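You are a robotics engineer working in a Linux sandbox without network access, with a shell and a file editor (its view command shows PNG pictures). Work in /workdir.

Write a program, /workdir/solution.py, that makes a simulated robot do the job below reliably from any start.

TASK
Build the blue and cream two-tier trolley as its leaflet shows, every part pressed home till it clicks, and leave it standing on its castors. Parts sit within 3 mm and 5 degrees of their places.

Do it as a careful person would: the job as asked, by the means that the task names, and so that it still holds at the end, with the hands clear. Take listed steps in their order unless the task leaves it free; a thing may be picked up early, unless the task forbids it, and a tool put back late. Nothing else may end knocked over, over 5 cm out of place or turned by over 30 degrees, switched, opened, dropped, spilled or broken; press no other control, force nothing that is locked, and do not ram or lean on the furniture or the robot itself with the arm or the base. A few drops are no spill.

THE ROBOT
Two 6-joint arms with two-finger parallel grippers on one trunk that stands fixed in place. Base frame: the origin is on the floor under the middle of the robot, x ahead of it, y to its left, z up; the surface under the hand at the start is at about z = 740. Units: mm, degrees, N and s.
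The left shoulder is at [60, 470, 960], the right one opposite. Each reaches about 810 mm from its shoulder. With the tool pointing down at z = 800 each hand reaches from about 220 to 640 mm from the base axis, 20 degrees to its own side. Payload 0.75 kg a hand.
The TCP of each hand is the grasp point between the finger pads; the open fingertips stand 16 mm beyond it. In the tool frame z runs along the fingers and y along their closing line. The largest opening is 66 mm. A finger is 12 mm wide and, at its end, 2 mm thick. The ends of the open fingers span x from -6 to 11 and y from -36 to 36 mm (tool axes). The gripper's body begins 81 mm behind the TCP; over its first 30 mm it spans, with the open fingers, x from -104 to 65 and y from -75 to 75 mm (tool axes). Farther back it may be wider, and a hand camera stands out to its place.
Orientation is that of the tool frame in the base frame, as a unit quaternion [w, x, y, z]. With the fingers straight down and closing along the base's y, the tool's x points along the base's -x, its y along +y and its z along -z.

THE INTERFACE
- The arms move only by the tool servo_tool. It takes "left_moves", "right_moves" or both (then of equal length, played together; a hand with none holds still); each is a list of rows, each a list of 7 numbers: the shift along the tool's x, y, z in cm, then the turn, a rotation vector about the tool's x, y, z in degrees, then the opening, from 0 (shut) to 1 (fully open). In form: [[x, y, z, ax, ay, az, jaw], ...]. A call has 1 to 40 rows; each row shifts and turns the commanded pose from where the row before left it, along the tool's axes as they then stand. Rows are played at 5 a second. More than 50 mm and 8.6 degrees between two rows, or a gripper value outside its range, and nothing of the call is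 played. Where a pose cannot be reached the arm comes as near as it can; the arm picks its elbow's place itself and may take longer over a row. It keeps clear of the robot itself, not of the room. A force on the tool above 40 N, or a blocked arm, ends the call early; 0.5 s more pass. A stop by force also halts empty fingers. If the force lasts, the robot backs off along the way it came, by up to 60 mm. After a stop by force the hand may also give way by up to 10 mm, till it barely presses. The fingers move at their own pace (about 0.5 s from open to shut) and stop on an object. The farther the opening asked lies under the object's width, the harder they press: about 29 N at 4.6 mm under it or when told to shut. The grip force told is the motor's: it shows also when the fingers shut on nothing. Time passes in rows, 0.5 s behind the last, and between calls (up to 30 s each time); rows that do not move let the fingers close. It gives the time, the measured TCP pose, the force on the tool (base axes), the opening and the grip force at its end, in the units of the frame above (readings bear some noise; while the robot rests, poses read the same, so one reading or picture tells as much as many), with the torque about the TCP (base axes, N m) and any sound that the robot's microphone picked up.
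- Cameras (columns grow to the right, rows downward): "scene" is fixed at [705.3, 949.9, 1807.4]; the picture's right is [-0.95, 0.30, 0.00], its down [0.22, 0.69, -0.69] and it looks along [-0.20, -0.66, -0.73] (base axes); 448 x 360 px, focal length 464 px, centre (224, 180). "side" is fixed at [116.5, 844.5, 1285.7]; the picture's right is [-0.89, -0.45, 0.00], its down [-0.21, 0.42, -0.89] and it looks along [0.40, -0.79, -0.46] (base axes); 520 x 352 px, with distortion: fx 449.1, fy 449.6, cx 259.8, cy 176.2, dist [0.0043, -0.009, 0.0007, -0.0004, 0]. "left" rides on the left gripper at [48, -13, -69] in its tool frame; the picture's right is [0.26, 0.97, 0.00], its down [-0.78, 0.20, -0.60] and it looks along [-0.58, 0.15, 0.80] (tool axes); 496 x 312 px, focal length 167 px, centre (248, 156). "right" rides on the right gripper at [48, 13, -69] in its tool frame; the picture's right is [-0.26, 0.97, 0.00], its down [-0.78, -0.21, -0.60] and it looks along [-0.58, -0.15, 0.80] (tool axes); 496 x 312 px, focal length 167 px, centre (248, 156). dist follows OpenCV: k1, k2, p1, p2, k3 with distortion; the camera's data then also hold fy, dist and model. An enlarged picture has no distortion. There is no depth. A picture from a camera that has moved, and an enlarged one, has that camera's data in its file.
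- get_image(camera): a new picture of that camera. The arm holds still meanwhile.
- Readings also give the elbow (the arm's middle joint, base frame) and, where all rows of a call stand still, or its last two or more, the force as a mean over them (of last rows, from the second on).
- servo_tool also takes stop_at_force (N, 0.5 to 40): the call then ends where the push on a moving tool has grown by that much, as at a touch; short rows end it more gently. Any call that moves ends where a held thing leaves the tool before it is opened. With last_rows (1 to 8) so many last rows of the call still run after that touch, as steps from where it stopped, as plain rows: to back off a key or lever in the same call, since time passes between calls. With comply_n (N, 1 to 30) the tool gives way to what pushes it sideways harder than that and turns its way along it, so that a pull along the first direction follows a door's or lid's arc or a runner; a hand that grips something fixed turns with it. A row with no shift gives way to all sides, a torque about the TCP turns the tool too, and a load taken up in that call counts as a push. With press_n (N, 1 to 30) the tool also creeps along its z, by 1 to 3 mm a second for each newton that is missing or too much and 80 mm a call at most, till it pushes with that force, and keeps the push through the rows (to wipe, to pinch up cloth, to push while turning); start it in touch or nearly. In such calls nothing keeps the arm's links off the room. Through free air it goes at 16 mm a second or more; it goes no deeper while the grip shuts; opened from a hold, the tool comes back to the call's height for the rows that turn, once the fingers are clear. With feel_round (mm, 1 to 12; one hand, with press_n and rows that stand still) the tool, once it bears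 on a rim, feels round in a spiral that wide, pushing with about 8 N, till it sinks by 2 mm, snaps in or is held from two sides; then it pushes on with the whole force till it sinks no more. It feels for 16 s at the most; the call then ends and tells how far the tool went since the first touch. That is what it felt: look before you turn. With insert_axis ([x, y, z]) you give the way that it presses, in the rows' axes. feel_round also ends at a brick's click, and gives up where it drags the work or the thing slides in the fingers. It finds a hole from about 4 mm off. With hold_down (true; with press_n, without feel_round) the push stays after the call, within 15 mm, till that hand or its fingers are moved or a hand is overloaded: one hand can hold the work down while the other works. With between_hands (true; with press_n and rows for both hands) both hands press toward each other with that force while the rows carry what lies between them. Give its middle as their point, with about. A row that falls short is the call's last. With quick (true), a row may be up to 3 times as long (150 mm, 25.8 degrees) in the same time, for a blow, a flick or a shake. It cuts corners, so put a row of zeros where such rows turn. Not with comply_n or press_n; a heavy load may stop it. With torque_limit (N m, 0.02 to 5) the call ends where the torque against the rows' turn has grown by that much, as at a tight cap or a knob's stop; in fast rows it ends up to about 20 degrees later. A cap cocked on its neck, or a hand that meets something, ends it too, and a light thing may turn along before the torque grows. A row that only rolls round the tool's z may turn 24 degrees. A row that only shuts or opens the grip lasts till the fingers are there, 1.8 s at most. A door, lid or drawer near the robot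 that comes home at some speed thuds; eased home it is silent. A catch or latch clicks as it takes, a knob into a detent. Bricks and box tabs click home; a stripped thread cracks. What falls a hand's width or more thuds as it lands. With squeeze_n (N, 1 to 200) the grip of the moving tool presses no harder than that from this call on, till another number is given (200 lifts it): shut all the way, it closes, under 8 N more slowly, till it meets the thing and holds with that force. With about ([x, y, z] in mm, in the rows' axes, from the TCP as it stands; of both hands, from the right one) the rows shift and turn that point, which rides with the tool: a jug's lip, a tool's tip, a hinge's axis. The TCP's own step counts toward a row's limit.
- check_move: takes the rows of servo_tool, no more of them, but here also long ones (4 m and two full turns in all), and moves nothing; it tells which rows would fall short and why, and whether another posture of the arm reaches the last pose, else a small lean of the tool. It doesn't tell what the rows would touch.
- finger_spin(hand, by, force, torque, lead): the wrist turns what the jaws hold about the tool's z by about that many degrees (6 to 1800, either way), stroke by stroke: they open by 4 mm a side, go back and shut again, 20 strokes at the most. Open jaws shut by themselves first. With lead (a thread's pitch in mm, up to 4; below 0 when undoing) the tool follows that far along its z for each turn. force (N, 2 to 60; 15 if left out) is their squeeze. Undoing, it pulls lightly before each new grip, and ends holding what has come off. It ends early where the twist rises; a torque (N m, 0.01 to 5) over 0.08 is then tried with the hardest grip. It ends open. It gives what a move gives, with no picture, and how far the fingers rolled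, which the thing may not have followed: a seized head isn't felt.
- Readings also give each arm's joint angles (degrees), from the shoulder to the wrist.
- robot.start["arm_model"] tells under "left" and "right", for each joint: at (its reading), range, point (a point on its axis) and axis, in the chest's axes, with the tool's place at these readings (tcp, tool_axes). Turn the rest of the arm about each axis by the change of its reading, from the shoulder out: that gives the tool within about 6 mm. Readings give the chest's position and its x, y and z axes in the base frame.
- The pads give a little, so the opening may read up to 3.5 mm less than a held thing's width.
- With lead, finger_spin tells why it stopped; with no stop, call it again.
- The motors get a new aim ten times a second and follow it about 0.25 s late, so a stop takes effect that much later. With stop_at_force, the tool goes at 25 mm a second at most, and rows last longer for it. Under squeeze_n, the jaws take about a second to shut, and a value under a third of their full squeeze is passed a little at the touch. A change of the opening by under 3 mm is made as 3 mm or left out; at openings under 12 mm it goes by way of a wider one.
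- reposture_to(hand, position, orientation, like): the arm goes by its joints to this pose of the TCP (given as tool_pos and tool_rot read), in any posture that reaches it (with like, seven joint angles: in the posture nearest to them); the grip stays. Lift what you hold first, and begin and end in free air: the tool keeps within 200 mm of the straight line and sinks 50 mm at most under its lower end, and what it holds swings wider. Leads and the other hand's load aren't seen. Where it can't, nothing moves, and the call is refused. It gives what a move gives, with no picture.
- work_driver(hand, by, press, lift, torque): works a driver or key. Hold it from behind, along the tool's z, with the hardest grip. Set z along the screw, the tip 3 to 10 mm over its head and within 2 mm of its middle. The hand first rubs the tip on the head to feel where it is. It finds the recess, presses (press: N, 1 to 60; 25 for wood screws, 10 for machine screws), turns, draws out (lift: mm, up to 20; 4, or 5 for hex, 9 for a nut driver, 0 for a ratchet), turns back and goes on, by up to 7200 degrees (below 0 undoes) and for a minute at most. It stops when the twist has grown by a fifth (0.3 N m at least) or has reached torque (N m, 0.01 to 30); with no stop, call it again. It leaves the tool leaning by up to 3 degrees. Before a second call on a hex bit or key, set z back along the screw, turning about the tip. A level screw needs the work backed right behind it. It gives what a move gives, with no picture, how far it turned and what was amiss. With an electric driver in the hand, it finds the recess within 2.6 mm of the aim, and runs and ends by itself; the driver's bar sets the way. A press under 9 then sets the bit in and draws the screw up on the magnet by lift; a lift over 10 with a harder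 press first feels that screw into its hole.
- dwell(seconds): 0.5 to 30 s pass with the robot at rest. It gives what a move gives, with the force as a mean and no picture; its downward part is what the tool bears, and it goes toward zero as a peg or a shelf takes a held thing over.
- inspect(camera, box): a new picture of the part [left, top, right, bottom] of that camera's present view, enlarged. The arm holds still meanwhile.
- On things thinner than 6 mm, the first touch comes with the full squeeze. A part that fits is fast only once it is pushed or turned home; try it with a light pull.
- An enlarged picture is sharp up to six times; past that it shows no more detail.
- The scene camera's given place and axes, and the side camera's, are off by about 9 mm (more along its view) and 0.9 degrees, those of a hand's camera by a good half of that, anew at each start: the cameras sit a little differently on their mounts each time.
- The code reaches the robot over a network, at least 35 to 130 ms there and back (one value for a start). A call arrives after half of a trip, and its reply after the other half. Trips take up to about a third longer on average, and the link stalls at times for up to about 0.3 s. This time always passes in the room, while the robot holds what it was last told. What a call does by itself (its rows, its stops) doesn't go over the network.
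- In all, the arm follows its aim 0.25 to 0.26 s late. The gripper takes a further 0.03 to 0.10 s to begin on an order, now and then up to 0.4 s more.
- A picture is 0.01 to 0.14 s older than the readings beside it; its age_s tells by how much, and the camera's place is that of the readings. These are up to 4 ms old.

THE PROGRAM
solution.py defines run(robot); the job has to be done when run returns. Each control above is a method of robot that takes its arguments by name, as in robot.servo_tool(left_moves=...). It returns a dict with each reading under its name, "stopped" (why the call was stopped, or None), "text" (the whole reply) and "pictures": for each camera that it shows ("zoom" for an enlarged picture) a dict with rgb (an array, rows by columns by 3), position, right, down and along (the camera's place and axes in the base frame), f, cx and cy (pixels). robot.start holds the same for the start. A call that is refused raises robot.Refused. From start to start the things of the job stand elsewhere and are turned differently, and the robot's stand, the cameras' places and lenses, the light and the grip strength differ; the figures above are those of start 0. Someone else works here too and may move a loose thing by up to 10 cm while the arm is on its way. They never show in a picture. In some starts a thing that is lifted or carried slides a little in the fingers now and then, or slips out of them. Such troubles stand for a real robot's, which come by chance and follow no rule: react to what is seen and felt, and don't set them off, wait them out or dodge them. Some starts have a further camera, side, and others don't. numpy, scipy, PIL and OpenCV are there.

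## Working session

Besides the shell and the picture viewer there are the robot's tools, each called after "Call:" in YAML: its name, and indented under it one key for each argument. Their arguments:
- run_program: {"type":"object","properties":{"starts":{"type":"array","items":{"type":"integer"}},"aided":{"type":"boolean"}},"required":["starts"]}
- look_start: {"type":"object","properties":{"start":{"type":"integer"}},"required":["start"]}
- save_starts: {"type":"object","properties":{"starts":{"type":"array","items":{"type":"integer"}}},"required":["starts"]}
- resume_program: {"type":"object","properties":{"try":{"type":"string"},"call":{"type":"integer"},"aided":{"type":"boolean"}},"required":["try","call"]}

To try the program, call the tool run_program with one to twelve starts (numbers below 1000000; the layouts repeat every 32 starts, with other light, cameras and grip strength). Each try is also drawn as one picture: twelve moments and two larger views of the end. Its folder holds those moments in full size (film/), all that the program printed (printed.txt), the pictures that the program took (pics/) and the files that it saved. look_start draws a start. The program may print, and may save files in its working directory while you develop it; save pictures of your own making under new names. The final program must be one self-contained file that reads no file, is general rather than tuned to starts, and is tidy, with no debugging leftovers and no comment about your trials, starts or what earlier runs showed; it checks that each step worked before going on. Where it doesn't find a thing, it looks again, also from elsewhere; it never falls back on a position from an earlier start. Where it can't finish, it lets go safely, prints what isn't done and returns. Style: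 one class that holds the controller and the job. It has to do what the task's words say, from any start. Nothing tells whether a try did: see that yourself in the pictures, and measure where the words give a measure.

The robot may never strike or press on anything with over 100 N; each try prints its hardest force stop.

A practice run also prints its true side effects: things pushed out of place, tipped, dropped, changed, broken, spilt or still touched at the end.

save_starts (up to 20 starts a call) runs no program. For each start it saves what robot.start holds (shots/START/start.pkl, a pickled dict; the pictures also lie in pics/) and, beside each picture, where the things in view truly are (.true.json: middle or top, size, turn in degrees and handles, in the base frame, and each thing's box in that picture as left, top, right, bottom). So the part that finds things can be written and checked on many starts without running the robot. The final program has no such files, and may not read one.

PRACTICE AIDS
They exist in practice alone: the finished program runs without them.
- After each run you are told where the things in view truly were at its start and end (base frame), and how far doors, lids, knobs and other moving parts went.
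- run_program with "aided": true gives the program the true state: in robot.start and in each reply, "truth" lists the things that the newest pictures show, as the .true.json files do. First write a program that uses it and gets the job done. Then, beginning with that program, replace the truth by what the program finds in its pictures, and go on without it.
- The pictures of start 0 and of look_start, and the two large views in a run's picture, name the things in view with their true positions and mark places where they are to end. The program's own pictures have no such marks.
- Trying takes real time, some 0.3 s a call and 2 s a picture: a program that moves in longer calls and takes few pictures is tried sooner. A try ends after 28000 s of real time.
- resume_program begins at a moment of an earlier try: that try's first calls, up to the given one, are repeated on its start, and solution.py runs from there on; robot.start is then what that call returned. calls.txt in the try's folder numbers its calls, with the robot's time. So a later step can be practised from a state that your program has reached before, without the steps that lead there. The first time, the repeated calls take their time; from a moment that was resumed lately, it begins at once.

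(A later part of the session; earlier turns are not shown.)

```bash
cd /workdir; sed -n 1,400p src/70_handle.py
```

```text
    # ------------------------------------------------------------ taking and leaving

    def holds(self, hand):
        """Whether the fingers stand as far apart as their hold should keep them."""
        hold = self.arms[hand].hold
        return hold is not None and HOLDS[hold][1] < self.width(hand) < HOLDS[hold][2]

    def laden(self, hand):
        """Whether the shut fingers have anything at all between them."""
        return self.arms[hand].hold is not None and self.width(hand) > HOLDS["wall"][1]

    def carry(self, hand, posture):
        self.expect(self.travel(hand, posture) and self.laden(hand), f"the {hand} hand lost its load or met something")

    def set_out(self, way, hold):
        """Opens the fingers for a hold and goes to the beginning of a planned way."""
        self.expect(way, f"a {hold} can't be reached")
        self.grip(way.hand, HOLDS[hold][0])
        self.expect(self.travel(way.hand, way.q[0]), "the arm met something")

    def close_in(self, goals, hold):
        """Takes one or both hands to their goals and shuts them."""
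        for hand, T in goals.items():
            self.expect(self.settle(hand, T, PAD, 0.6), "the fingers met something")
        self.grip(list(goals), 0)
        for hand in goals:
            self.arms[hand].hold = hold
        self.note("took", hold, [self.width(hand) for hand in goals])
        self.expect(all(map(self.holds, goals)), f"the fingers missed the {hold}")

    def let_go(self, hands, back=45):
        """Opens the fingers of a hand, or of both, a little and draws them back."""
        hands = [hands] if hands in HANDS else hands
        if self.arms[hands[0]].hold:
            self.grip(hands, HOLDS[self.arms[hands[0]].hold][0])
        for arm in map(self.arms.get, hands):
            arm.hold, arm.inside, arm.escape, arm.load = None, None, None, NO_LOAD
        self.glide({hand: self.pose(hand) @ shift(-Z * back) for hand in hands})

    def plan_grasp(self, hand, name, hold, then=None, margin=0):
        """The best way to take a part; then may list ways, in poses of the part, of which one is to follow."""
        poses, cost, inside = grasps(hold, self.parts[name].T)
        inside = np.broadcast_to(inside, poses.shape)
        if then is not None:
            cost = cost + self.effort(hand, then @ inv(inside)[:, None, None]).min(1)
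            cost += np.maximum(30 + 50 * inside[:, 2, 2], 0)
        way = self.plan(hand, approach(poses), cost, margin, opening=HOLDS[hold][0], ignore=[name, "arm"])
        if way:
            way.hold, way.inside = hold, inside[way.index]
        return way

    def best_grasp(self, name, holds, taker, **then):
        """The best way for either hand, rather the taker, to take a part by one of the holds; or None."""
        for margin in (0, -3, -7):
            ways = [way for hand in HANDS for hold in holds if (way := self.plan_grasp(hand, name, hold, then.get(hand), margin))]
            self.note("grasps", self.parts[name].point, taker, [(way.hand, way.hold, int(way.cost)) for way in ways])
            if ways:
                return min(ways, key=lambda way: way.cost + 30 * (way.hold == "stem") + 150 * (way.hand != taker))
        return None

    def keep_grip(self, hand, goal, inside):
        """Notes how a part lies in the fingers, which were meant to be at the goal and have centred it."""
        miss = inv(self.pose(hand)) @ goal
        self.arms[hand].inside = frame(about(1, rotvec(miss[:3, :3])[1]), miss[:3, 3] * [1, 0, 1]) @ inside

    def keep_load(self, hand):
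        """Makes what a hand holds count in its need for room."""
        arm = self.arms[hand]
        self.expect(self.holds(hand), f"the load slipped out of the {hand} hand")
        spheres = np.array(LOADS.get(arm.hold, LOADS.get(KINDS.get(arm.hold))))
        arm.load = np.c_[place(arm.inside, spheres[:, :3]), spheres[:, 3]]

    def take(self, name, way):
        """Picks up a part by a planned way, if a last look shows it where it was."""
        hand, part = way.hand, self.parts[name]
        self.park(OTHER[hand])
        self.set_out(way, way.hold)
        view = self.read(self.picture(hand, part.point, 90), part.kind)
        self.note("last look", part.kind, agreement([view], part.T, part.kind), support([view], part.T, part.kind), way.cost, way.q[-1])
        self.expect(agreement([view], part.T, part.kind) > 0.3, f"the {part.kind} has moved")
        self.close_in({hand: way.poses[-1]}, way.hold)
        self.keep_grip(hand, way.poses[-1], way.inside)
        self.forget(name)
        self.lift(hand)

    def lift(self, hand):
        """Raises a part from the table: straight up or, where something overhangs it, back along the tool."""
        def tightness(T):
            return np.clip(4 - self.room(hand, self.inverse(hand, between(tool, T, 6)), ignore=["table", "arm"]), 0, 30).sum()

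        tool = self.pose(hand)
        self.keep_load(hand)
        ends = [shift(Z * up) @ tool @ shift(-Z * back) for up, back in ((55, 0), (25, 40), (3, 60))]
        self.note("lift", [int(tightness(T)) for T in ends])
        self.glide({hand: min(ends, key=tightness)})
        self.keep_load(hand)

    def watch(self, hand):
        """Has the other hand measure how a part has come to lie in the fingers."""
        arm, tool = self.arms[hand], self.pose(hand)
        T, kind = tool @ arm.inside, KINDS[arm.hold]
        side = tool[:3, 1] * np.sign(tool[:3, 1] @ (self.arms[OTHER[hand]].shoulder - T[:3, 3]))
        direction = unit((side + (0.4 if kind == "tube" else 1.5) * tool[:3, 2]) * [1, 1, 0]) + 0.6 * Z
        views = self.look_round(2, OTHER[hand], place(T, Z * 8), 180, 80, direction=direction, ignore=self.trays)
        self.park(OTHER[hand])
        if views:
            for view in views:
                view.covered = self.covered(view)
            slides = (0, -18, 18) if kind == "tube" else (0,)
            T, score = max((track(views, T, kind, frame(arm.inside[:3, :3].T)) for T in T @ shift(np.outer(slides, Z))),
                           key=lambda found: found[1] - norm(found[0][:3, 3] - T[:3, 3]) / 600)
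            self.note("watch", kind, len(views), score, (inv(tool) @ T)[:3, 3] - arm.inside[:3, 3], rotvec((inv(tool) @ T @ inv(arm.inside))[:3, :3]))
            for view in views: view.tube, view.was, view.kind = T, tool @ arm.inside, kind  # note
            self.expect(score > 0.28, f"the {kind} isn't where it was in the fingers")
            arm.inside = inv(tool) @ T

    def receive(self, hand, hold, grips, extra):
        """Shuts a hand on the part that the other holds out. True if it has the part as planned."""
        def part():
            return self.pose(OTHER[hand]) @ self.arms[OTHER[hand]].inside

        self.grip(hand, HOLDS[hold][0])
        way = self.plan(hand, approach(part() @ grips, (90, 0)), extra, ignore=["arm"])
        self.expect(way and self.travel(hand, way.q[0]), "the hands can't meet")
        grip = grips[way.index]
        self.settle(hand, part() @ grip @ shift(-Z * 30), PAD, 1.5)
        self.settle(hand, part() @ grip, PAD, 0.6)
        self.note("taker", way.cost, way.q[-1], place(inv(self.pose(hand)) @ part() @ grip, PAD) - PAD)
        if norm(place(self.pose(hand), PAD) - place(part() @ grip, PAD)) > 3:
            return False
        self.grip(hand, 0)
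        self.arms[hand].hold = hold
        self.note("handed", self.width(hand), place(inv(self.pose(hand)) @ part() @ grip, PAD) - PAD, rotvec((inv(self.pose(hand)) @ part() @ grip)[:3, :3]))
        if self.holds(hand):
            self.keep_grip(hand, part() @ grip, inv(grip))
        return self.holds(hand)

    def hand_over(self, giver, hold, grips, extra, turns):
        """Passes a part to the other hand.

        The grips are tool poses in the part's axes, each with an extra cost; turns are ways to hold the part out.
        """
        taker = OTHER[giver]
        x, y, index = grid((330, 380, 430), (-80, 0, 80), range(len(turns)))
        meetings = frame(turns[index.astype(int)], np.c_[x, y, 0 * x + TABLE + 170])
        cost = (self.effort(taker, approach(meetings[:, None] @ grips, (90, 0))) + extra).min(1) + np.abs(y) / 20
        self.park(taker)
        way = self.plan(giver, meetings[:, None] @ inv(self.arms[giver].inside), cost, margin=15, ignore=["arm"])
        self.expect(way, "the hands can't meet")
        self.note("meet", meetings[way.index][:3, 3], meetings[way.index][:3, 2], way.cost, way.q[-1])
        self.carry(giver, way.q[0])
        for _ in range(3):
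            if self.receive(taker, hold, grips, extra):
                self.let_go(giver, 80)
                return self.keep_load(taker)
            self.let_go(taker, 80)
            self.watch(giver)
        raise RuntimeError("a part could not be handed over")

    def clearance(self, points, ignore=()):
        """How far points on the table are from the nearest solid."""
        return np.min([box_distance(solid, points + Z * up) for name, solid in self.solids.items()
                       for up in (3, 20, 50) if name not in ignore], 0)

    def free_places(self, hand, taker, kind, away):
        """Frames on the table where one hand may lay a part for the taker to get, and their costs."""
        half, pitch, along = LYING[kind]
        spots = self.spots[norm(self.spots - self.arms[hand].shoulder) < 720]
        if away:
            spots = spots[~self.crowding(spots, 75)]
        worth = (np.minimum(self.clearance(spots), 70) - norm(spots - self.pose(hand)[:3, 3]) / 30
                 - np.maximum(norm(spots - self.arms[taker].shoulder) - 540, 0) / 3
                 - np.maximum(norm(spots - self.arms[hand].shoulder) - 560, 0) / 5
                 - sum(np.maximum(50 - norm(spots - point), 0) for point in self.relays))
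        spot, yaw = grid(np.argsort(-worth)[:120:3], range(0, 360, 20)).astype(int)
        places = frame(about(2, yaw), spots[spot])
        line = place(places, np.outer(np.linspace(-half, half, 7), X))
        off_table = cKDTree(self.spots).query(line)[0].max(1) > 40
        cost = 3 * np.maximum(30 - self.clearance(line).min(1), 0) + 300 * off_table - worth[spot]
        again = places[:, None] @ fingers(pitch, np.array([0, 180]), [along, 0, 6])
        q = self.inverse(taker, again.reshape(-1, 4, 4), self.home(taker))
        free = self.room(taker, q, 26, NO_LOAD, ["arm", "table"]) > 6
        return places, cost + np.minimum(np.where(free, strain(q), np.inf).reshape(-1, 2).min(1), 100)

    def lay_down(self, hand, taker, away=False):
        """Lays a held part on a free place where the taker can get it well; if asked, away from the trolley's site."""
        arm, kind = self.arms[hand], KINDS[self.arms[hand].hold]
        places, cost = self.free_places(hand, taker, kind, away)
        moves, extra = lowering(arm.hold, arm.inside)
        ways = (places[:, None, None] @ moves @ inv(arm.inside)).reshape(-1, *moves.shape[1:])
        way = self.plan(hand, ways, (cost[:, None] + extra).ravel(), opening=HOLDS[arm.hold][0], load=NO_LOAD)
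        self.expect(way, "there is no free place on the table")
        spot = places[way.index // len(extra)] @ shift(Z * TUBE_HEIGHTS[1]) @ turn(1, 90)
        self.note("lay", spot[:3, 3], heading(spot[:3, 2]), way.cost, way.q[-1])
        self.carry(hand, way.q[0])
        self.settle(hand, way.poses[1], tolerance=1.5)
        self.follow({hand: np.concatenate([between(a, b, 3) for a, b in zip(way.poses[1:], way.poses[2:])])})
        self.let_go(hand)
        self.relays.append(spot[:3, 3])
        self.register(kind, spot[:3, 3], spot @ shift(-MIDDLE[kind]) if kind == "tube" else None)

    def shift_part(self, name, taker, away=False):
        """Moves a castor or cap to where the taker can get it well. Returns the hand that laid it down, if one could.

        If asked, the taker's own hand lays it away from the trolley's site.
        """
        T = self.parts[name].T
        holds = ["wheel"] * int(abs(T[2, 1]) < 0.6 and len(self.relays) % 4 < 3) + ["stem"] * int(slope(T) < 40)
        way = self.best_grasp(name, ["cap", "lump"] if self.parts[name].kind == "cap" else holds or ["wheel"], taker)
        if not way:
            return None
        self.take(name, way)
        hand = way.hand
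        if hand != taker and way.hold == "stem" and len(self.relays) > 1:
            self.pass_castor(hand)
            hand = taker
        self.lay_down(hand, taker, away and hand == taker)
        return hand

    # ------------------------------------------------------------ pressing parts home

    def push(self, goals, point):
        """Presses ever harder down on a point of one tool or both, which are to end at the goals.

        True if something clicked.
        """
        snaps, loads, aims = self.snaps, {}, {}
        for hand, T in goals.items():
            q = self.joints(hand)
            self.swing(hand, q)
            loads[hand], aims[hand] = torques(q + self.arms[hand].offsets, point, -Z), place(T, point)
        for force, *lean in PUSHES:
            commands = {}
            for hand, T in goals.items():
                q = self.inverse(hand, frame(rot([*lean, 0]) @ T[:3, :3], aims[hand]) @ shift(-point))
                commands[hand] = [command_for(q, np.clip(loads[hand] / 0.08, -1, 1), force * loads[hand])]
            if np.isnan(list(commands.values())).any() or any(self.arms[hand].command is None for hand in goals):
                break
            self.play(commands)
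            misses = np.array([place(self.pose(hand), point) - place(T, point) for hand, T in goals.items()])
            aims = {hand: aims[hand] - 0.6 * miss * [1, 1, 0] for hand, miss in zip(goals, misses)}
            self.note("push", force, lean, *misses, [self.reading[hand + "_ft_force"] for hand in goals])
            if self.snaps > snaps or misses[:, 2].min() < -7 or norm(misses[:, :2]).max() > 10:
                break
        for hand in goals:
            self.swing(hand, self.joints(hand))
        return self.snaps > snaps

    def press(self, points):
        """Presses down on a point of the trolley for each hand, with shut fingers."""
        goals = {}
        self.park(*HANDS)
        for hand, point in points.items():
            yaw, tilt, roll = grid(range(0, 360, 20), range(0, 41, 10), (0, 90, 180, 270))
            poses = frame(pointing(yaw, tilt, roll), point) @ shift(-PAD)
            way = self.plan(hand, shift(np.outer([60, 10], Z)) @ poses[:, None], tilt / 3 + 10 * (roll % 180 == 0), 3,
                            opening=0, ignore=self.trolley())
            self.expect(way, "a place to press can't be reached")
            self.note("press", tilt[way.index], roll[way.index], way.cost, way.q[-1])
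            self.grip(hand, 0)
            self.expect(self.travel(hand, way.q[0]) and self.settle(hand, way.poses[1], PAD, 1), "the hand met something")
            goals[hand] = poses[way.index]
        self.glide(goals, 3)
        self.push({hand: shift(-2 * Z) @ T for hand, T in goals.items()}, PAD)
        self.glide({hand: shift(Z * 60) @ self.pose(hand) for hand in goals})

    def recheck(self, name, hand):
        """Has a hand measure a tray again, and parks it."""
        self.expect(self.locate_tray(name, self.trays[name], hand), f"the {name} tray is not to be seen")
        self.park(hand)

    def socket(self, kind, corner):
        """The mouth of the socket for a part."""
        return place(self.trays[FITTED[kind][0]], SOCKETS[corner] + Z * TRAY[2] * (kind != "castor"))

    def hook_ways(self, hand, kind, corner, yaws):
        """Poses of a part on its way into a socket, from above it to home, for each yaw and way to lean.

        It leans along the arm, which is stiff that way and gives way sideways.
        """
        along, up, lean, _ = np.r_[[HOOKS[kind][0] + [0, 30, 0, 0]], HOOKS[kind], [[0, -SEAT[kind], 0, 0]]].T
        mouth, ways = self.socket(kind, corner), []
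        toward = unit((self.arms[hand].shoulder - mouth) * [1, 1, 0])
        for ahead in (toward,) if kind == "castor" else (toward, -toward):
            path = frame(rot(np.outer(lean, np.cross(Z, ahead))), mouth + np.outer(along, ahead) + np.outer(up, Z))
            ways.append(path @ turn(2, yaws)[:, None])
        return np.concatenate(ways)

    def plan_insertion(self, hand, kind, ways, inside, cost=0):
        return self.plan(hand, ways[:, [0, 1, 8, 11, -1]] @ inv(inside), cost, margin=0 if kind == "tube" else -2,
                         opening=HOLDS["hood" if kind == "castor" else kind][0], load=NO_LOAD)

    def insert(self, hand, kind, corner, yaws=YAWS):
        """Hooks the leaning part's low edge into a socket that faces up, rights the part and presses it home."""
        arm, tray = self.arms[hand], FITTED[kind][0]
        for attempt in range(4):
            self.park(hand)
            self.recheck(tray, OTHER[hand])
            mouth, ways = self.socket(kind, corner), self.hook_ways(hand, kind, corner, yaws)
            way = self.plan_insertion(hand, kind, ways, arm.inside, 8 * attempt * self.random.random(len(ways)))
            self.expect(way, f"a {kind}'s socket can't be reached")
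            self.note("insert", kind, corner, way.index, way.cost, way.q[-1])
            self.carry(hand, way.q[0])
            path = ways[way.index]
            self.settle(hand, shift(Z * 10) @ path[1] @ inv(arm.inside), tolerance=3)
            self.watch(hand)
            poses, tip, snaps = path @ inv(arm.inside), arm.inside[:3, 3], self.snaps
            self.expect(self.settle(hand, poses[1], tip, 0.7) and self.holds(hand), f"the {kind} slipped or met something")
            self.follow({hand: poses[2:-1]}, np.outer(HOOKS[kind][1:, 3], -Z), tip)
            gone = place(self.pose(hand), tip) - mouth
            self.note("hooked", gone, self.width(hand))
            along = shift(gone * [1, 1, 0])
            if self.snaps > snaps or gone[2] < -4.5 and self.push({hand: along @ poses[-1]}, tip):
                self.fitted[kind].add(corner)
                self.relays.clear()
                self.set_tray(tray, along @ self.trays[tray])
                return self.let_go(hand)
            self.swing(hand, self.joints(hand))
            self.glide({hand: shift(Z * (mouth[2] + 35 - place(self.pose(hand), tip)[2])) @ self.pose(hand)}, 5)
        raise RuntimeError(f"a {kind} didn't click")

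    # ------------------------------------------------------------ the castors

    def fetch_castor(self, hand):
        """Picks up a castor by its stem, with the wheel hanging down."""
        for _ in range(6):
            name = self.find("castor", hand)
            T = self.parts[name].T
            way = 20 < slope(T) < 42 and T[2, 0] < -0.7 and self.plan_grasp(hand, name, "stem")
            if way and way.cost < 70 + 30 * len(self.relays):
                return self.take(name, way)
            self.expect(self.shift_part(name, hand), "a castor can't be reached")
        raise RuntimeError("no castor could be taken by its stem")

    def pass_castor(self, giver, extra=0):
        """One hand holds a castor out by its stem, and the other takes it across the hood."""
        yaw, tilt = grid(-SIDE[giver] * np.arange(30, 151, 15), (45, 59))
        self.hand_over(giver, "hood", HOOD_GRIPS, extra + 60 * (1 + HOOD_GRIPS[:, 2, 2]), about(2, yaw) @ about(1, tilt))

    def fit_castor(self, corner):
        """Presses a castor into the upturned blue tray; the near ones trail toward the robot."""
        if corner in self.fitted["castor"]:
            return
        hand = self.nearer(self.socket("castor", corner))
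        trails = YAWS if SOCKETS[corner, 1] > 0 else np.array([heading(-self.trays["blue"][:3, 1])])
        self.fetch_castor(OTHER[hand])
        ends = self.hook_ways(hand, "castor", corner, trails)[:, [0, -1]]
        self.pass_castor(OTHER[hand], self.effort(hand, ends @ HOOD_GRIPS[:, None, None]).min(1))
        self.insert(hand, "castor", corner, trails)

    # ------------------------------------------------------------ turning the tray over

    def choose_site(self):
        """Where the trolley is to stand: within reach of both hands and clear of the other things."""
        x, y = grid(range(400, 561, 5), range(-160, 101, 5))
        sites = frame(about(2, 90), np.c_[x, y, 0 * x + TABLE + CASTOR_HEIGHT])
        outline = place(sites, flat(grid(np.linspace(-149, 149, 21), np.linspace(-88, 88, 11)).T, 5 - CASTOR_HEIGHT))
        gaps = {name: box_distance(solid, outline).min(1) for name, solid in self.solids.items()
                if name not in self.trolley() + self.loose("castor") + self.loose("cap")}
        elbow_room = np.min([gap for name, gap in gaps.items() if name not in BLOCKS], 0)
        reach = np.max([norm(place(sites, SOCKETS[corner]) - self.arms[hand].shoulder)
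                        for hand, corner in zip(HANDS, (1, 3))], 0)
        cost = (x / 4 + np.maximum(reach - 600, 0) ** 2 / 60 + 10 * np.maximum(27 - np.min(list(gaps.values()), 0), 0)
                + np.maximum(80 - elbow_room, 0) ** 2 / 60)
        self.note("site", sites[cost.argmin(), :3, 3], cost.min())
        return sites[cost.argmin()]

    def crowding(self, points, margin=65):
        """Whether points on the table lie near, under or behind the blue tray or its site."""
        return np.any([(np.abs(points[..., 1] - y) < TRAY[0] / 2 + margin) & (points[..., 0] > x - TRAY[1] / 2 - margin)
                       for x, y in (self.site[:2, 3], self.trays["blue"][:2, 3])], 0)

    def misplaced(self, share):
        """Yields the small parts that are in the trolley's way, each with the hand that should have it.

        If the caps are to be shared, two belong within easy reach of each hand.
        """
        caps = sorted(self.loose("cap"), key=lambda name: self.parts[name].point[1])
        takers = dict(zip(caps, ["right", "right", "left", "left"])) if share else {}
        for name in caps + self.loose("castor"):
            point = self.parts[name].point
            taker = takers.get(name, self.nearer(point))
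            if self.crowding(point) or taker != self.nearer(point) and norm(point - self.arms[taker].shoulder) > 640:
                yield name, taker

    def clear_site(self):
        """Moves the misplaced parts. Returns the places of those that could not be reached."""
        stuck, share = [], True
        for count in range(18):
            share = share and count < 12 and len(self.relays) < 3
            pending = [(name, taker) for name, taker in self.misplaced(share)
                       if all(norm(self.parts[name].point - point) > 10 for point in stuck)]
            if not pending:
                break
            name, taker = pending[0]
            name = self.examine(name, self.nearer(self.parts[name].point))
            hand = name and self.shift_part(name, taker, True)
            if hand == taker:
                self.relays.clear()
```

```bash
cd /workdir; sed -n 400,800p src/70_handle.py; cat src/90_run.py; cat devb.py
```

```text
                self.relays.clear()
            elif name and not hand:
                stuck.append(self.parts[name].point)
        self.relays.clear()
        return stuck

    def make_room(self):
        """Clears the site; if a part or a far socket is out of reach, it also draws the tray nearer."""
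        self.find_trolley()
        self.site = self.choose_site()
        stuck, tray = self.clear_site(), self.trays["blue"]
        mouths = place(tray, SOCKETS)
        if not stuck and max(norm(mouth - self.arms[self.nearer(mouth)].shoulder) for mouth in mouths) < 700:
            return
        x, y = grid(np.arange(0, min(self.site[0, 3] - 30 - tray[0, 3], -1), -5), range(-100, 101, 5))
        moves = np.c_[x, y, 0 * x]
        goals = frame(about(2, 90) @ about(0, 180), tray[:3, 3] + moves)
        outlines = place(goals, flat(grid(np.linspace(-149, 149, 31), (-88, 0, 88)).T, 26))
        gaps = [self.clearance(outlines - moves[:, None] * back, self.trolley()) for back in (0, 0.4)]
        cost = x + np.abs(goals[:, 1, 3]) / 2 + 20 * np.maximum(10 - np.min(gaps, (0, 2)), 0)
        for point in stuck:
            cost -= np.minimum([box_distance(tray_box(goal), point) for goal in goals], 90)
        self.note("slide", goals[cost.argmin(), :3, 3], cost.min())
        self.move_by_wheels(lambda tray: np.r_[[tray], between(tray, goals[cost.argmin()], 15)])
        self.let_go(HANDS)
        self.find_trolley()
        self.site = self.choose_site()
        self.clear_site()

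    def reach_for_wheel(self, hand, axles):
        """Goes over a fitted castor whose axle is to pass through some upright frames. Returns the tool's path."""
        pitch, flip = grid(range(-55, 1, 5), (0, 180))
        paths = axles @ turn(1, pitch)[:, None] @ fingers(0, flip, -10 * Z)[:, None]
        way = self.plan(hand, np.concatenate([approach(paths[:, 0], (60, 25)), paths[:, ::4], paths[:, -1:]], 1),
                        pitch ** 2 / 150, opening=HOLDS["fitted castor"][0], ignore=self.trolley() + ["arm"])
        self.set_out(way, "fitted castor")
        self.note("wheel", pitch[way.index], way.cost, way.q[-1])
        return paths[way.index]

    def straighten(self, hand):
        """Turns the near castor on that side until it trails toward the robot."""
        for _ in range(4):
            seat = self.trays["blue"] @ shift(near_socket(hand) + Z * SEAT["castor"]) @ turn(0, 180) @ turn(2, 90)
            views = self.look_round(2, hand, place(seat, AXLE), 160, 70, ignore=self.trolley())
            for view in views:
                view.covered = self.covered(view)
                view.seat = seat  # note
            angle = swivel(views, seat) if views else 0
            self.note("swivel", hand, angle)
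            if abs(angle) < 25:
                return self.park(hand)
            angles = np.linspace(angle, angle - np.clip(angle, -100, 100), 21)
            path = self.reach_for_wheel(hand, seat @ turn(2, angles) @ shift(AXLE) @ turn(2, 180))
            self.close_in({hand: path[0]}, "fitted castor")
            self.follow({hand: path[1:]})
            self.let_go(hand)
            self.recheck("blue", hand)
        raise RuntimeError("a castor would not turn")

    def move_tray(self, paths):
        self.expect(self.follow(paths) and all(map(self.holds, paths)), "the tray slipped or met something")

    def move_by_wheels(self, course):
        """Takes the upturned tray by its near castors through the poses that course lists for it."""
        self.find_trolley()
        self.park(*HANDS)
        for hand in HANDS:
            self.straighten(hand)
        poses, paths = course(self.trays["blue"]), {}
        for hand in HANDS:
            axles = place(poses, near_socket(hand) + [0, -AXLE[0], SEAT["castor"] - AXLE[2]])
            axles[16:, 2] -= 1.5
            paths[hand] = self.reach_for_wheel(hand, frame(about(2, heading(poses[:, :3, 0]) - 90), axles))
        self.close_in({hand: path[0] for hand, path in paths.items()}, "fitted castor")
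        for hand, path in paths.items():
            self.arms[hand].escape = path[::-1]
        self.move_tray({hand: path[1:] for hand, path in paths.items()})
        self.set_tray("blue", poses[-1])

    def raising(self, tray):
        """The tray's poses while its near side rises, until it stands on its far rim."""
        hinge = shift([0, TRAY[1] / 2, TRAY[2]])
        edge = place(tray, hinge[:3, 3])
        drawn = frame(about(2, 90) @ about(0, 180), [min(520, edge[0] - 35), (edge[1] + self.site[1, 3]) / 2, TABLE])
        bases = np.r_[[tray @ hinge], between(tray @ hinge, drawn, 15), [drawn] * 8]
        return bases @ turn(0, 3.0 * np.arange(len(bases))) @ inv(hinge)

    def set_tray_upright(self):
        """Pinches the standing tray's short walls, one hand after the other, and turns it onto its castors.

        Once the lower castors touch the table, the hands only sink, and the tray pivots between the fingers.
        """
        tray, pivot = self.trays["blue"], shift([0, -35, 23])
        poses = between(tray, self.site, 28)
        to_turn = norm(rotvec(poses[:, :3, :3] @ self.site[:3, :3].T))
        lowest = np.minimum(place(poses, [0, TRAY[1] / 2, TRAY[2]])[:, 2], place(poses, [0, 88, -21.3])[:, 2] - 13.8)
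        poses[:, 2, 3] += TABLE - lowest + np.interp(range(28), [0, 2, 6, 10], [4, 8, 8, -1])
        pitch, flip, lag = grid(range(15, 41, 5), (0, 180), (30, 40, 50, 60, 68))
        held = poses @ pivot @ turn(0, np.minimum(to_turn - lag[:, None], 0)) @ inv(pivot)
        for hand, arm in self.arms.items():
            self.let_go(hand, 60)
            grips = wall_grips(0 * lag + WALLS[0] * SIDE[hand], pivot[1, 3] + 11 * np.tan(np.radians(pitch)), -pitch, flip)
            way = self.plan(hand, np.concatenate([approach(tray @ grips, (60, 0)), held @ grips[:, None]], 1),
                            np.where(lag - pitch > 39, np.inf, (pitch + lag) / 3),
                            opening=HOLDS["wall"][0], ignore=self.trolley() + ["arm"])
            self.expect(way and self.travel(hand, way.q[0]), "the tray's wall can't be reached")
            self.note("pinch", pitch[way.index], flip[way.index], lag[way.index], way.cost, way.q[1], way.q[-1])
            self.grip(hand, HOLDS["wall"][0])
            self.close_in({hand: way.poses[1]}, "wall")
            arm.escape = held[way.index] @ inv(tray) @ self.pose(hand)
        self.set_tray("blue", self.site)
        self.move_tray({hand: arm.escape for hand, arm in self.arms.items()})
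        self.let_go(HANDS)

    def turn_over(self):
        if self.trays["blue"][2, 2] < 0:
            self.make_room()
            self.move_by_wheels(self.raising)
            self.set_tray_upright()
            self.find_trolley()
        self.expect(self.trays["blue"][2, 2] > 0, "the blue tray doesn't stand on its castors")

    def roll_home(self):
        """Measures the trolley; if it has strayed from its site, pinches its near wall and rolls it back."""
        name = "cream" if self.stacked else "blue"
        home = self.site @ shift(Z * STOREY * self.stacked)
        self.find_trolley()
        if norm(place(self.trays[name], SOCKETS) - place(home, SOCKETS)).max() < 45:
            return
        self.park(*HANDS)
        tray, hand = self.trays[name], self.nearer(self.trays[name][:3, 3] + home[:3, 3] * Y)
        grips, extra = long_wall_grips()
        extra = extra + self.effort(hand, home @ grips[:, None])
        way = self.plan(hand, approach(tray @ grips, (70, 0)), extra, opening=HOLDS["wall"][0], ignore=[name])
        self.note("roll home", tray[:3, 3], home[:3, 3], way and way.cost)
        if way:
            self.set_out(way, "wall")
            self.close_in({hand: way.poses[-1]}, "wall")
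            self.glide({hand: home @ inv(tray) @ self.pose(hand)}, 4)
            self.set_tray(name, home)
            self.let_go(hand, 70)
            self.recheck(name, hand)

    # ------------------------------------------------------------ the tubes

    def fit_tube(self, corner):
        """Stands a tube in a socket of the blue tray, with the hand on that side."""
        if corner in self.fitted["tube"]:
            return
        self.roll_home()
        name, hand = self.find_tube(), self.nearer(self.socket("tube", corner))
        ends = self.hook_ways(hand, "tube", corner, YAWS)[:, [0, -1]]
        way = self.best_grasp(name, ["tube"], self.nearer(self.parts[name].point), **{hand: ends})
        self.expect(way, "a tube can't be reached")
        self.take(name, way)
        if way.hand != hand:
            giver = self.arms[way.hand]
            giver.inside = giver.inside @ END_FOR_END
            side, pitch, flip = grid(range(-60, 61, 30), (10, 20, 30), (0, 180))
            grips = turn(2, heading(giver.inside[2, :3]) + side) @ tube_grips(55, pitch, flip, 10)
            extra = self.effort(hand, ends @ grips[:, None, None]).min(1) + 30 - pitch
            yaw, tilt, spin = grid(range(0, 360, 45), (0, 45, 90, 135, 180), range(0, 360, 45))
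            self.hand_over(way.hand, "tube", grips, extra, about(2, yaw) @ about(1, tilt) @ about(2, spin))
        self.insert(hand, "tube", corner)

    # ------------------------------------------------------------ the cream tray

    def tray_way(self):
        """Poses of the cream tray on its way onto the tubes; its near side leans down and is hooked on first."""
        along, up, lean, _ = np.r_[[LIGHT_HOOK[0] + [0, 25, 0, 0]], LIGHT_HOOK[:-1], TRAY_LANDING].T
        hinge = Y * SOCKETS[0, 1]
        return (self.trays["blue"] @ shift(hinge + Z * TUBE_TOP) @ turn(0, -lean)
                @ shift(np.outer(up, Z) - np.outer(along, Y) - hinge))

    def fetch_cream_tray(self):
        """Pinches the middle of a long wall and lifts the tray. Returns the hand that has it."""
        self.park(*HANDS)
        seen = self.locate_tray("cream", self.trays["cream"], self.nearer(self.trays["cream"][:3, 3]))
        self.expect(seen or self.find_cream_tray(self.scan(1)), "the cream tray is not to be seen")
        hand = self.nearer(self.trays["cream"][:3, 3])
        grips, extra = long_wall_grips()
        extra = extra + self.effort(hand, self.tray_way()[[0, -1]] @ grips[:, None])
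        trays = self.trays["cream"] @ turn(2, np.array([0, 180]))
        way = self.plan(hand, approach(np.concatenate(trays[:, None] @ grips), (70, 0)), np.tile(extra, 2),
                        opening=HOLDS["wall"][0], ignore=["cream", "arm"])
        self.park(OTHER[hand])
        self.set_out(way, "wall")
        self.note("cream grip", way.index, way.cost, way.q[-1])
        tray = self.trays["cream"] = trays[way.index // len(grips)]
        found = find_pattern(self.picture(hand), tray @ shift(Z * FLOOR))
        self.note("last look tray", found and (len(found.points), found.lead, (inv(tray) @ found.T)[:3, 3]))
        self.expect(found and norm(found.T[:3, 3] - tray[:3, 3]) < 7, "the cream tray has moved")
        self.close_in({hand: way.poses[-1]}, "wall")
        self.arms[hand].inside = inv(self.pose(hand)) @ tray
        del self.solids["cream"]
        self.glide({hand: shift(Z * 90) @ self.pose(hand)})
        self.keep_load(hand)
        return hand

    def put_back(self, hand):
        """Sets the cream tray down where it lay."""
        poses = shift(np.outer([90, 1], Z)) @ self.trays["cream"] @ inv(self.arms[hand].inside)
        way = self.plan(hand, poses[None], load=NO_LOAD, ignore=["cream"])
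        self.expect(way, "the cream tray can't be put back")
        self.carry(hand, way.q[0])
        self.glide({hand: poses[1]}, 5)
        self.let_go(hand, 70)
        self.set_tray("cream", self.trays["cream"])

    def watch_tray(self, hand):
        """Measures, with the hand's own camera, how the tray hangs in the fingers; returns its pose."""
        view, arm = self.picture(hand), self.arms[hand]
        found = find_pattern(view, self.pose(hand) @ arm.inside @ shift(Z * FLOOR))
        self.expect(found and self.holds(hand), "the tray isn't where it was in the fingers")
        inside = inv(self.pose(hand)) @ found.T @ shift(-Z * FLOOR)
        self.note("in hand", len(found.points), found.lead, (inv(arm.inside) @ inside)[:3, 3], rotvec((inv(arm.inside) @ inside)[:3, :3]))
        arm.inside = inside
        self.keep_load(hand)
        return self.pose(hand) @ inside

    def mount_cream_tray(self):
        """Hooks the cream tray onto the near tubes, lowers it onto the far ones and lets go."""
        if self.stacked:
            return
        self.roll_home()
        hand = self.fetch_cream_tray()
        arm, waiting = self.arms[hand], self.joints(hand)
        for _ in range(4):
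            self.watch_tray(hand)
            self.recheck("blue", OTHER[hand])
            way = self.plan(hand, self.tray_way()[None, [0, 1, 8, -1]] @ inv(arm.inside), load=NO_LOAD)
            self.expect(way, "the tubes' tops can't be reached")
            self.note("mount", way.cost, way.q[-1])
            self.carry(hand, way.q[0])
            self.watch_tray(hand)
            poses, hinge = self.tray_way() @ inv(arm.inside), place(arm.inside, Y * SOCKETS[0, 1])
            self.expect(self.settle(hand, poses[1], hinge, 0.6, 4), "the tray met something")
            self.follow({hand: poses[2:]})
            tray = self.watch_tray(hand)
            depths = TUBE_TOP - place(inv(self.trays["blue"]) @ tray, SOCKETS)[:, 2]
            self.note("depths", depths)
            if depths.min() > 4:
                self.stacked = True
                self.set_tray("cream", level(tray, TABLE + CASTOR_HEIGHT + STOREY))
                return self.let_go(hand)
            self.glide({hand: shift(Z * 30) @ self.pose(hand)}, 3)
            self.glide({hand: shift(Z * 30) @ self.pose(hand)})
            self.carry(hand, waiting)
        raise RuntimeError("the cream tray didn't go onto the tubes")

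    def all_clicked(self):
        return self.snaps >= sum(map(len, self.fitted.values())) + self.stacked

    def press_cream_tray(self):
        """Presses on the tray's floor with both hands until it clicks."""
        if not self.all_clicked():
            self.find_trolley()
            self.press({hand: place(self.trays["cream"], [90 * SIDE[hand], 0, FLOOR + 2]) for hand in HANDS})
        self.expect(self.all_clicked(), "a joint hasn't clicked")

    # ------------------------------------------------------------ the caps

    def capped(self, corner):
        """Whether a cap is to be seen in a corner of the cream tray."""
        T = shift(self.socket("cap", corner) - Z * SEAT["cap"])
        hand = self.nearer(T[:3, 3])
        self.park(OTHER[hand])
        views = self.look_round(2, hand, place(T, MIDDLE["cap"]), 180, 70, ignore=self.trolley())
        for view in views:
            view.evidence, view.covered = blueness(view.rgb), self.covered(view)
        self.note("capped", corner, len(views), agreement(views, T, "cap"))
        return agreement(views, T, "cap") > 0

    def fit_cap(self, corner):
        """Takes a cap by its head and presses it into the top of a corner."""
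        if corner in self.fitted["cap"]:
            return
        self.roll_home()
        owner = self.nearer(self.socket("cap", corner))
        for _ in range(6):
            name = self.find("cap", owner)
            for hand in (owner, OTHER[owner]):
                ways = self.hook_ways(hand, "cap", corner, YAWS)
                way = self.plan_grasp(hand, name, "cap", ways[:, [0, -1]])
                if way and self.plan_insertion(hand, "cap", ways, way.inside):
                    self.take(name, way)
                    return self.insert(hand, "cap", corner)
            self.expect(self.shift_part(name, owner, True), "a cap can't be reached")
        raise RuntimeError("no cap could be taken by its head")

    def finish(self):
        """Presses the joints again if one was heard to come loose, and sees that the trolley stands."""
        for corner in range(4):
            self.fit_cap(corner)
            if not self.all_clicked():
                self.find_trolley()
                mouth = self.socket("cap", corner)
                self.press({self.nearer(mouth): mouth + Z * 15})
        self.press_cream_tray()
        self.find_trolley()

    # ------------------------------------------------------------ the job

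    def free_hands(self):
        """Puts down whatever the hands hold and parks them."""
        escapes = {}
        for hand, arm in self.arms.items():
            if arm.escape is not None and self.holds(hand):
                escapes[hand], arm.escape = arm.escape, None
            elif arm.inside is None or not self.laden(hand):
                self.let_go(hand, 60 if arm.hold or self.room(hand, self.joints(hand)[None])[0] < 15 else 0)
        if escapes:
            first = max(norm(path[:, :3, 3] - self.pose(hand)[:3, 3]).argmin() for hand, path in escapes.items())
            self.follow({hand: path[first:] for hand, path in escapes.items()})
            self.let_go(list(escapes), 60)
        for hand, arm in self.arms.items():
            if arm.hold:
                self.glide({hand: shift(Z * 40) @ self.pose(hand)})
                self.park(OTHER[hand])
                if arm.hold == "wall":
                    self.put_back(hand)
                else:
                    self.lay_down(hand, hand)
        self.park(*HANDS)

    def recover(self):
        """After trouble: frees the hands, and looks where the trolley and the loose parts now are."""
        self.free_hands()
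        if self.site is not None:
            self.find_trolley()
            if self.stacked:
                self.fitted["cap"] = set(filter(self.capped, range(4)))
                self.set_tray("cream", self.trays["cream"])
            self.park(*HANDS)
            views = self.scan(1)
            self.find_blue_things(views)
            self.list_tubes(views)

    def persist(self, step, *arguments):
        """Does a step of the job; after trouble it recovers and tries again. False if all tries fail."""
        for attempt in range(7):
            try:
                if attempt:
                    self.recover()
                step(*arguments)
                return True
            except Exception as trouble:
                print(f"Trouble: {trouble}.")
                self.note("TROUBLE", trouble)
        return False

    def build(self):
        """Does the leaflet's steps in their order, and prints those that could not be done."""
        steps = [("finding the parts", self.survey),
                 ("castor 1", self.fit_castor, 1), ("castor 2", self.fit_castor, 3), ("making room", self.make_room),
                 ("castor 3", self.fit_castor, 0), ("castor 4", self.fit_castor, 2), ("turning over", self.turn_over),
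                 *((f"tube {i + 1}", self.fit_tube, corner) for i, corner in enumerate((3, 2, 1, 0))),
                 ("the cream tray", self.mount_cream_tray), ("pressing it home", self.press_cream_tray),
                 *((f"cap {i + 1}", self.fit_cap, corner) for i, corner in enumerate((3, 1, 2, 0))),
                 ("the last check", self.finish)]
        while steps and self.persist(*steps[0][1:]):
            self.mark(steps[0][0])
            steps.pop(0)
        self.persist(self.free_hands)
        print(f"Not done: {', '.join(step[0] for step in steps)}." if steps else "The trolley is built.")

def run(robot):
    TrolleyBuilder(robot).build()
import sys,pickle,time,traceback,os
from main import *
np.set_printoptions(precision=2,suppress=True,linewidth=190)
class Spy:
    def __init__(s,robot): s._r=robot; s.start=robot.start; s.Refused=robot.Refused; s.calls=[]; s.truth=None; s.n=0
    def __getattr__(s,n):
        def f(**k):
            s.n+=1
            try: r=getattr(s._r,n)(**k)
            except s.Refused as e: s.n-=1; s.owner.note('REFUSED',n,e,np.array(k.get('like',0))); raise
            if r.get('pictures'): s.truth=r.get('truth')
            if r.get('stopped'): s.owner.note('STOPPED',n,r['stopped'])
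            ex=[l for l in r['text'].split('\n') if n not in('get_image','inspect') and not l.startswith(('left','right','chest','t:','truth'))]
            if ex: s.owner.note('TEXT',ex)
            return r
        return f
class Dev(TrolleyBuilder):
    def __init__(s,robot):
        spy=Spy(robot); spy.owner=s; s.views=[]; s.plays=[]; s.tag=''; s.out=open('notes.txt','w'); s.t0=time.time()
        if robot.start['t']>0: spy.start=pickle.load(open('/workdir/shots/0/start.pkl','rb'))
        super().__init__(spy); s.reading=spy.start=robot.start
    def note(s,*a):
        if a[0]=='TROUBLE' and not isinstance(a[1],RuntimeError): a=(*a,traceback.format_exc())
        print('[%d t%.0f v%d]'%(s.robot.n,s.reading['t'],len(s.views)),*[round(float(x),2) if isinstance(x,(float,np.floating)) else x for x in a],file=s.out,flush=True)
    def picture(s,*a,**k):
        V=super().picture(*a,**k); V.truth=s.robot.truth; V.tag=next(n for n in[f.name for f in traceback.extract_stack()[-2::-1]] if n not in('look','look_round','<genexpr>')); V.n=s.robot.n; V.solids=dict(s.solids); s.views.append(V); return V
    def play(s,commands,**k):
        pre={h:(s.joints(h),s.arms[h].command) for h in commands}; r=super().play(commands,**k)
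        for h in commands: s.plays.append((s.robot.n,sys._getframe(2).f_code.co_name+'/'+sys._getframe(3).f_code.co_name,h,*pre[h],np.array(commands[h]),s.joints(h),s.arms[h].sense.copy()))
        return r
    def state(s): return {k:v for k,v in s.__dict__.items() if k not in('robot','reading','views','out','t0','tag','plays')}
    def save(s):
        pickle.dump(dict(log=[Record(**{**{k:v for k,v in vars(V).items() if k not in('evidence','covered','edges')},'rgb':np.clip(V.rgb+.5,0,255).astype(np.uint8)}) for V in s.views],plays=s.plays,state=s.state(),start=s.robot.start),open('log.pkl','wb'))
        s.note('real %.0f s cpu %.0f s'%(time.time()-s.t0,time.process_time()))
    def mark(s,name): s.note('MARK',name,s.snaps)
def go(robot,job,cls=Dev):
    s=cls(robot)
    try: job(s)
    except Exception: s.note(traceback.format_exc()); print(traceback.format_exc()[-600:])
    finally: s.save()
def castor_truth(L,near):
    c=min((t for t in L if t['name']=='blue castor'),key=lambda t:norm(np.array(t['centre'])-near)); p=np.array(c['centre'])
    sw=min((t for t in L if 'swivel' in t['name']),key=lambda t:norm(np.array(t['pivot'])-p)); wh=[t for t in L if t['name']==sw['name'].replace('swivel','wheel')][0]
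    z=unit(sw['axis']); d=np.array(wh['pivot'])-p; z=z*np.sign(z@d); x=unit(np.cross(wh['axis'],z)); x=x*np.sign(x@d)
    R=np.c_[x,np.cross(z,x),z]; return frame(R,(p-9*z+wh['pivot']-R@[8.5,0,36.3])/2)
def load(run):
    D=pickle.load(open('/workdir/runs/'+run+'/log.pkl','rb')); s=TrolleyBuilder.__new__(TrolleyBuilder); s.__dict__.update(D['state']); s.reading=D['start']
    for V in D['log']: V.rgb=V.rgb.astype(np.float32)
    return s,D['log']
def overlay(V,T,kind,edges=True):
    im=np.clip(255*(np.clip(V.rgb,0,255)/255)**.6,0,255).astype(np.uint8).copy()
    if edges and hasattr(V,'edges'):
        for u,v in V.edges: cv2.circle(im,(int(u),int(v)),1,(0,255,0),-1)
    for T in (T if isinstance(T,list) else [T]):
        for piece in SHAPES[kind]:
            hull=cv2.convexHull(np.round((np.clip(project(V,place(T,piece)),-4000,4000)-.5)*8).astype(np.int32)); cv2.polylines(im,[hull],True,(255,0,0),1,cv2.LINE_AA,shift=3)
    return im
def resume(s,run,n):
    import glob
    keep=dict(s.solids)
    s.__dict__.update(pickle.load(open(glob.glob('/workdir/runs/%s/state_*_%d.pkl'%(run,n))[0],'rb'))); s.robot.n=n
    for k,v in keep.items(): s.solids.setdefault(k,v)
class Loud(Dev):
    def creep(s,hand,poses,point,*a,**k):
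        for T in poses:
            r=super().creep(hand,[T],point,*a,**k); s.note('  creep',place(s.pose(hand),point)-place(T,point),rotvec((inv(T)@s.pose(hand))[:3,:3]),s.arms[hand].sense.round().astype(int),s.reading[hand+'_ft_force'])
            if not r: return r
        return True
```

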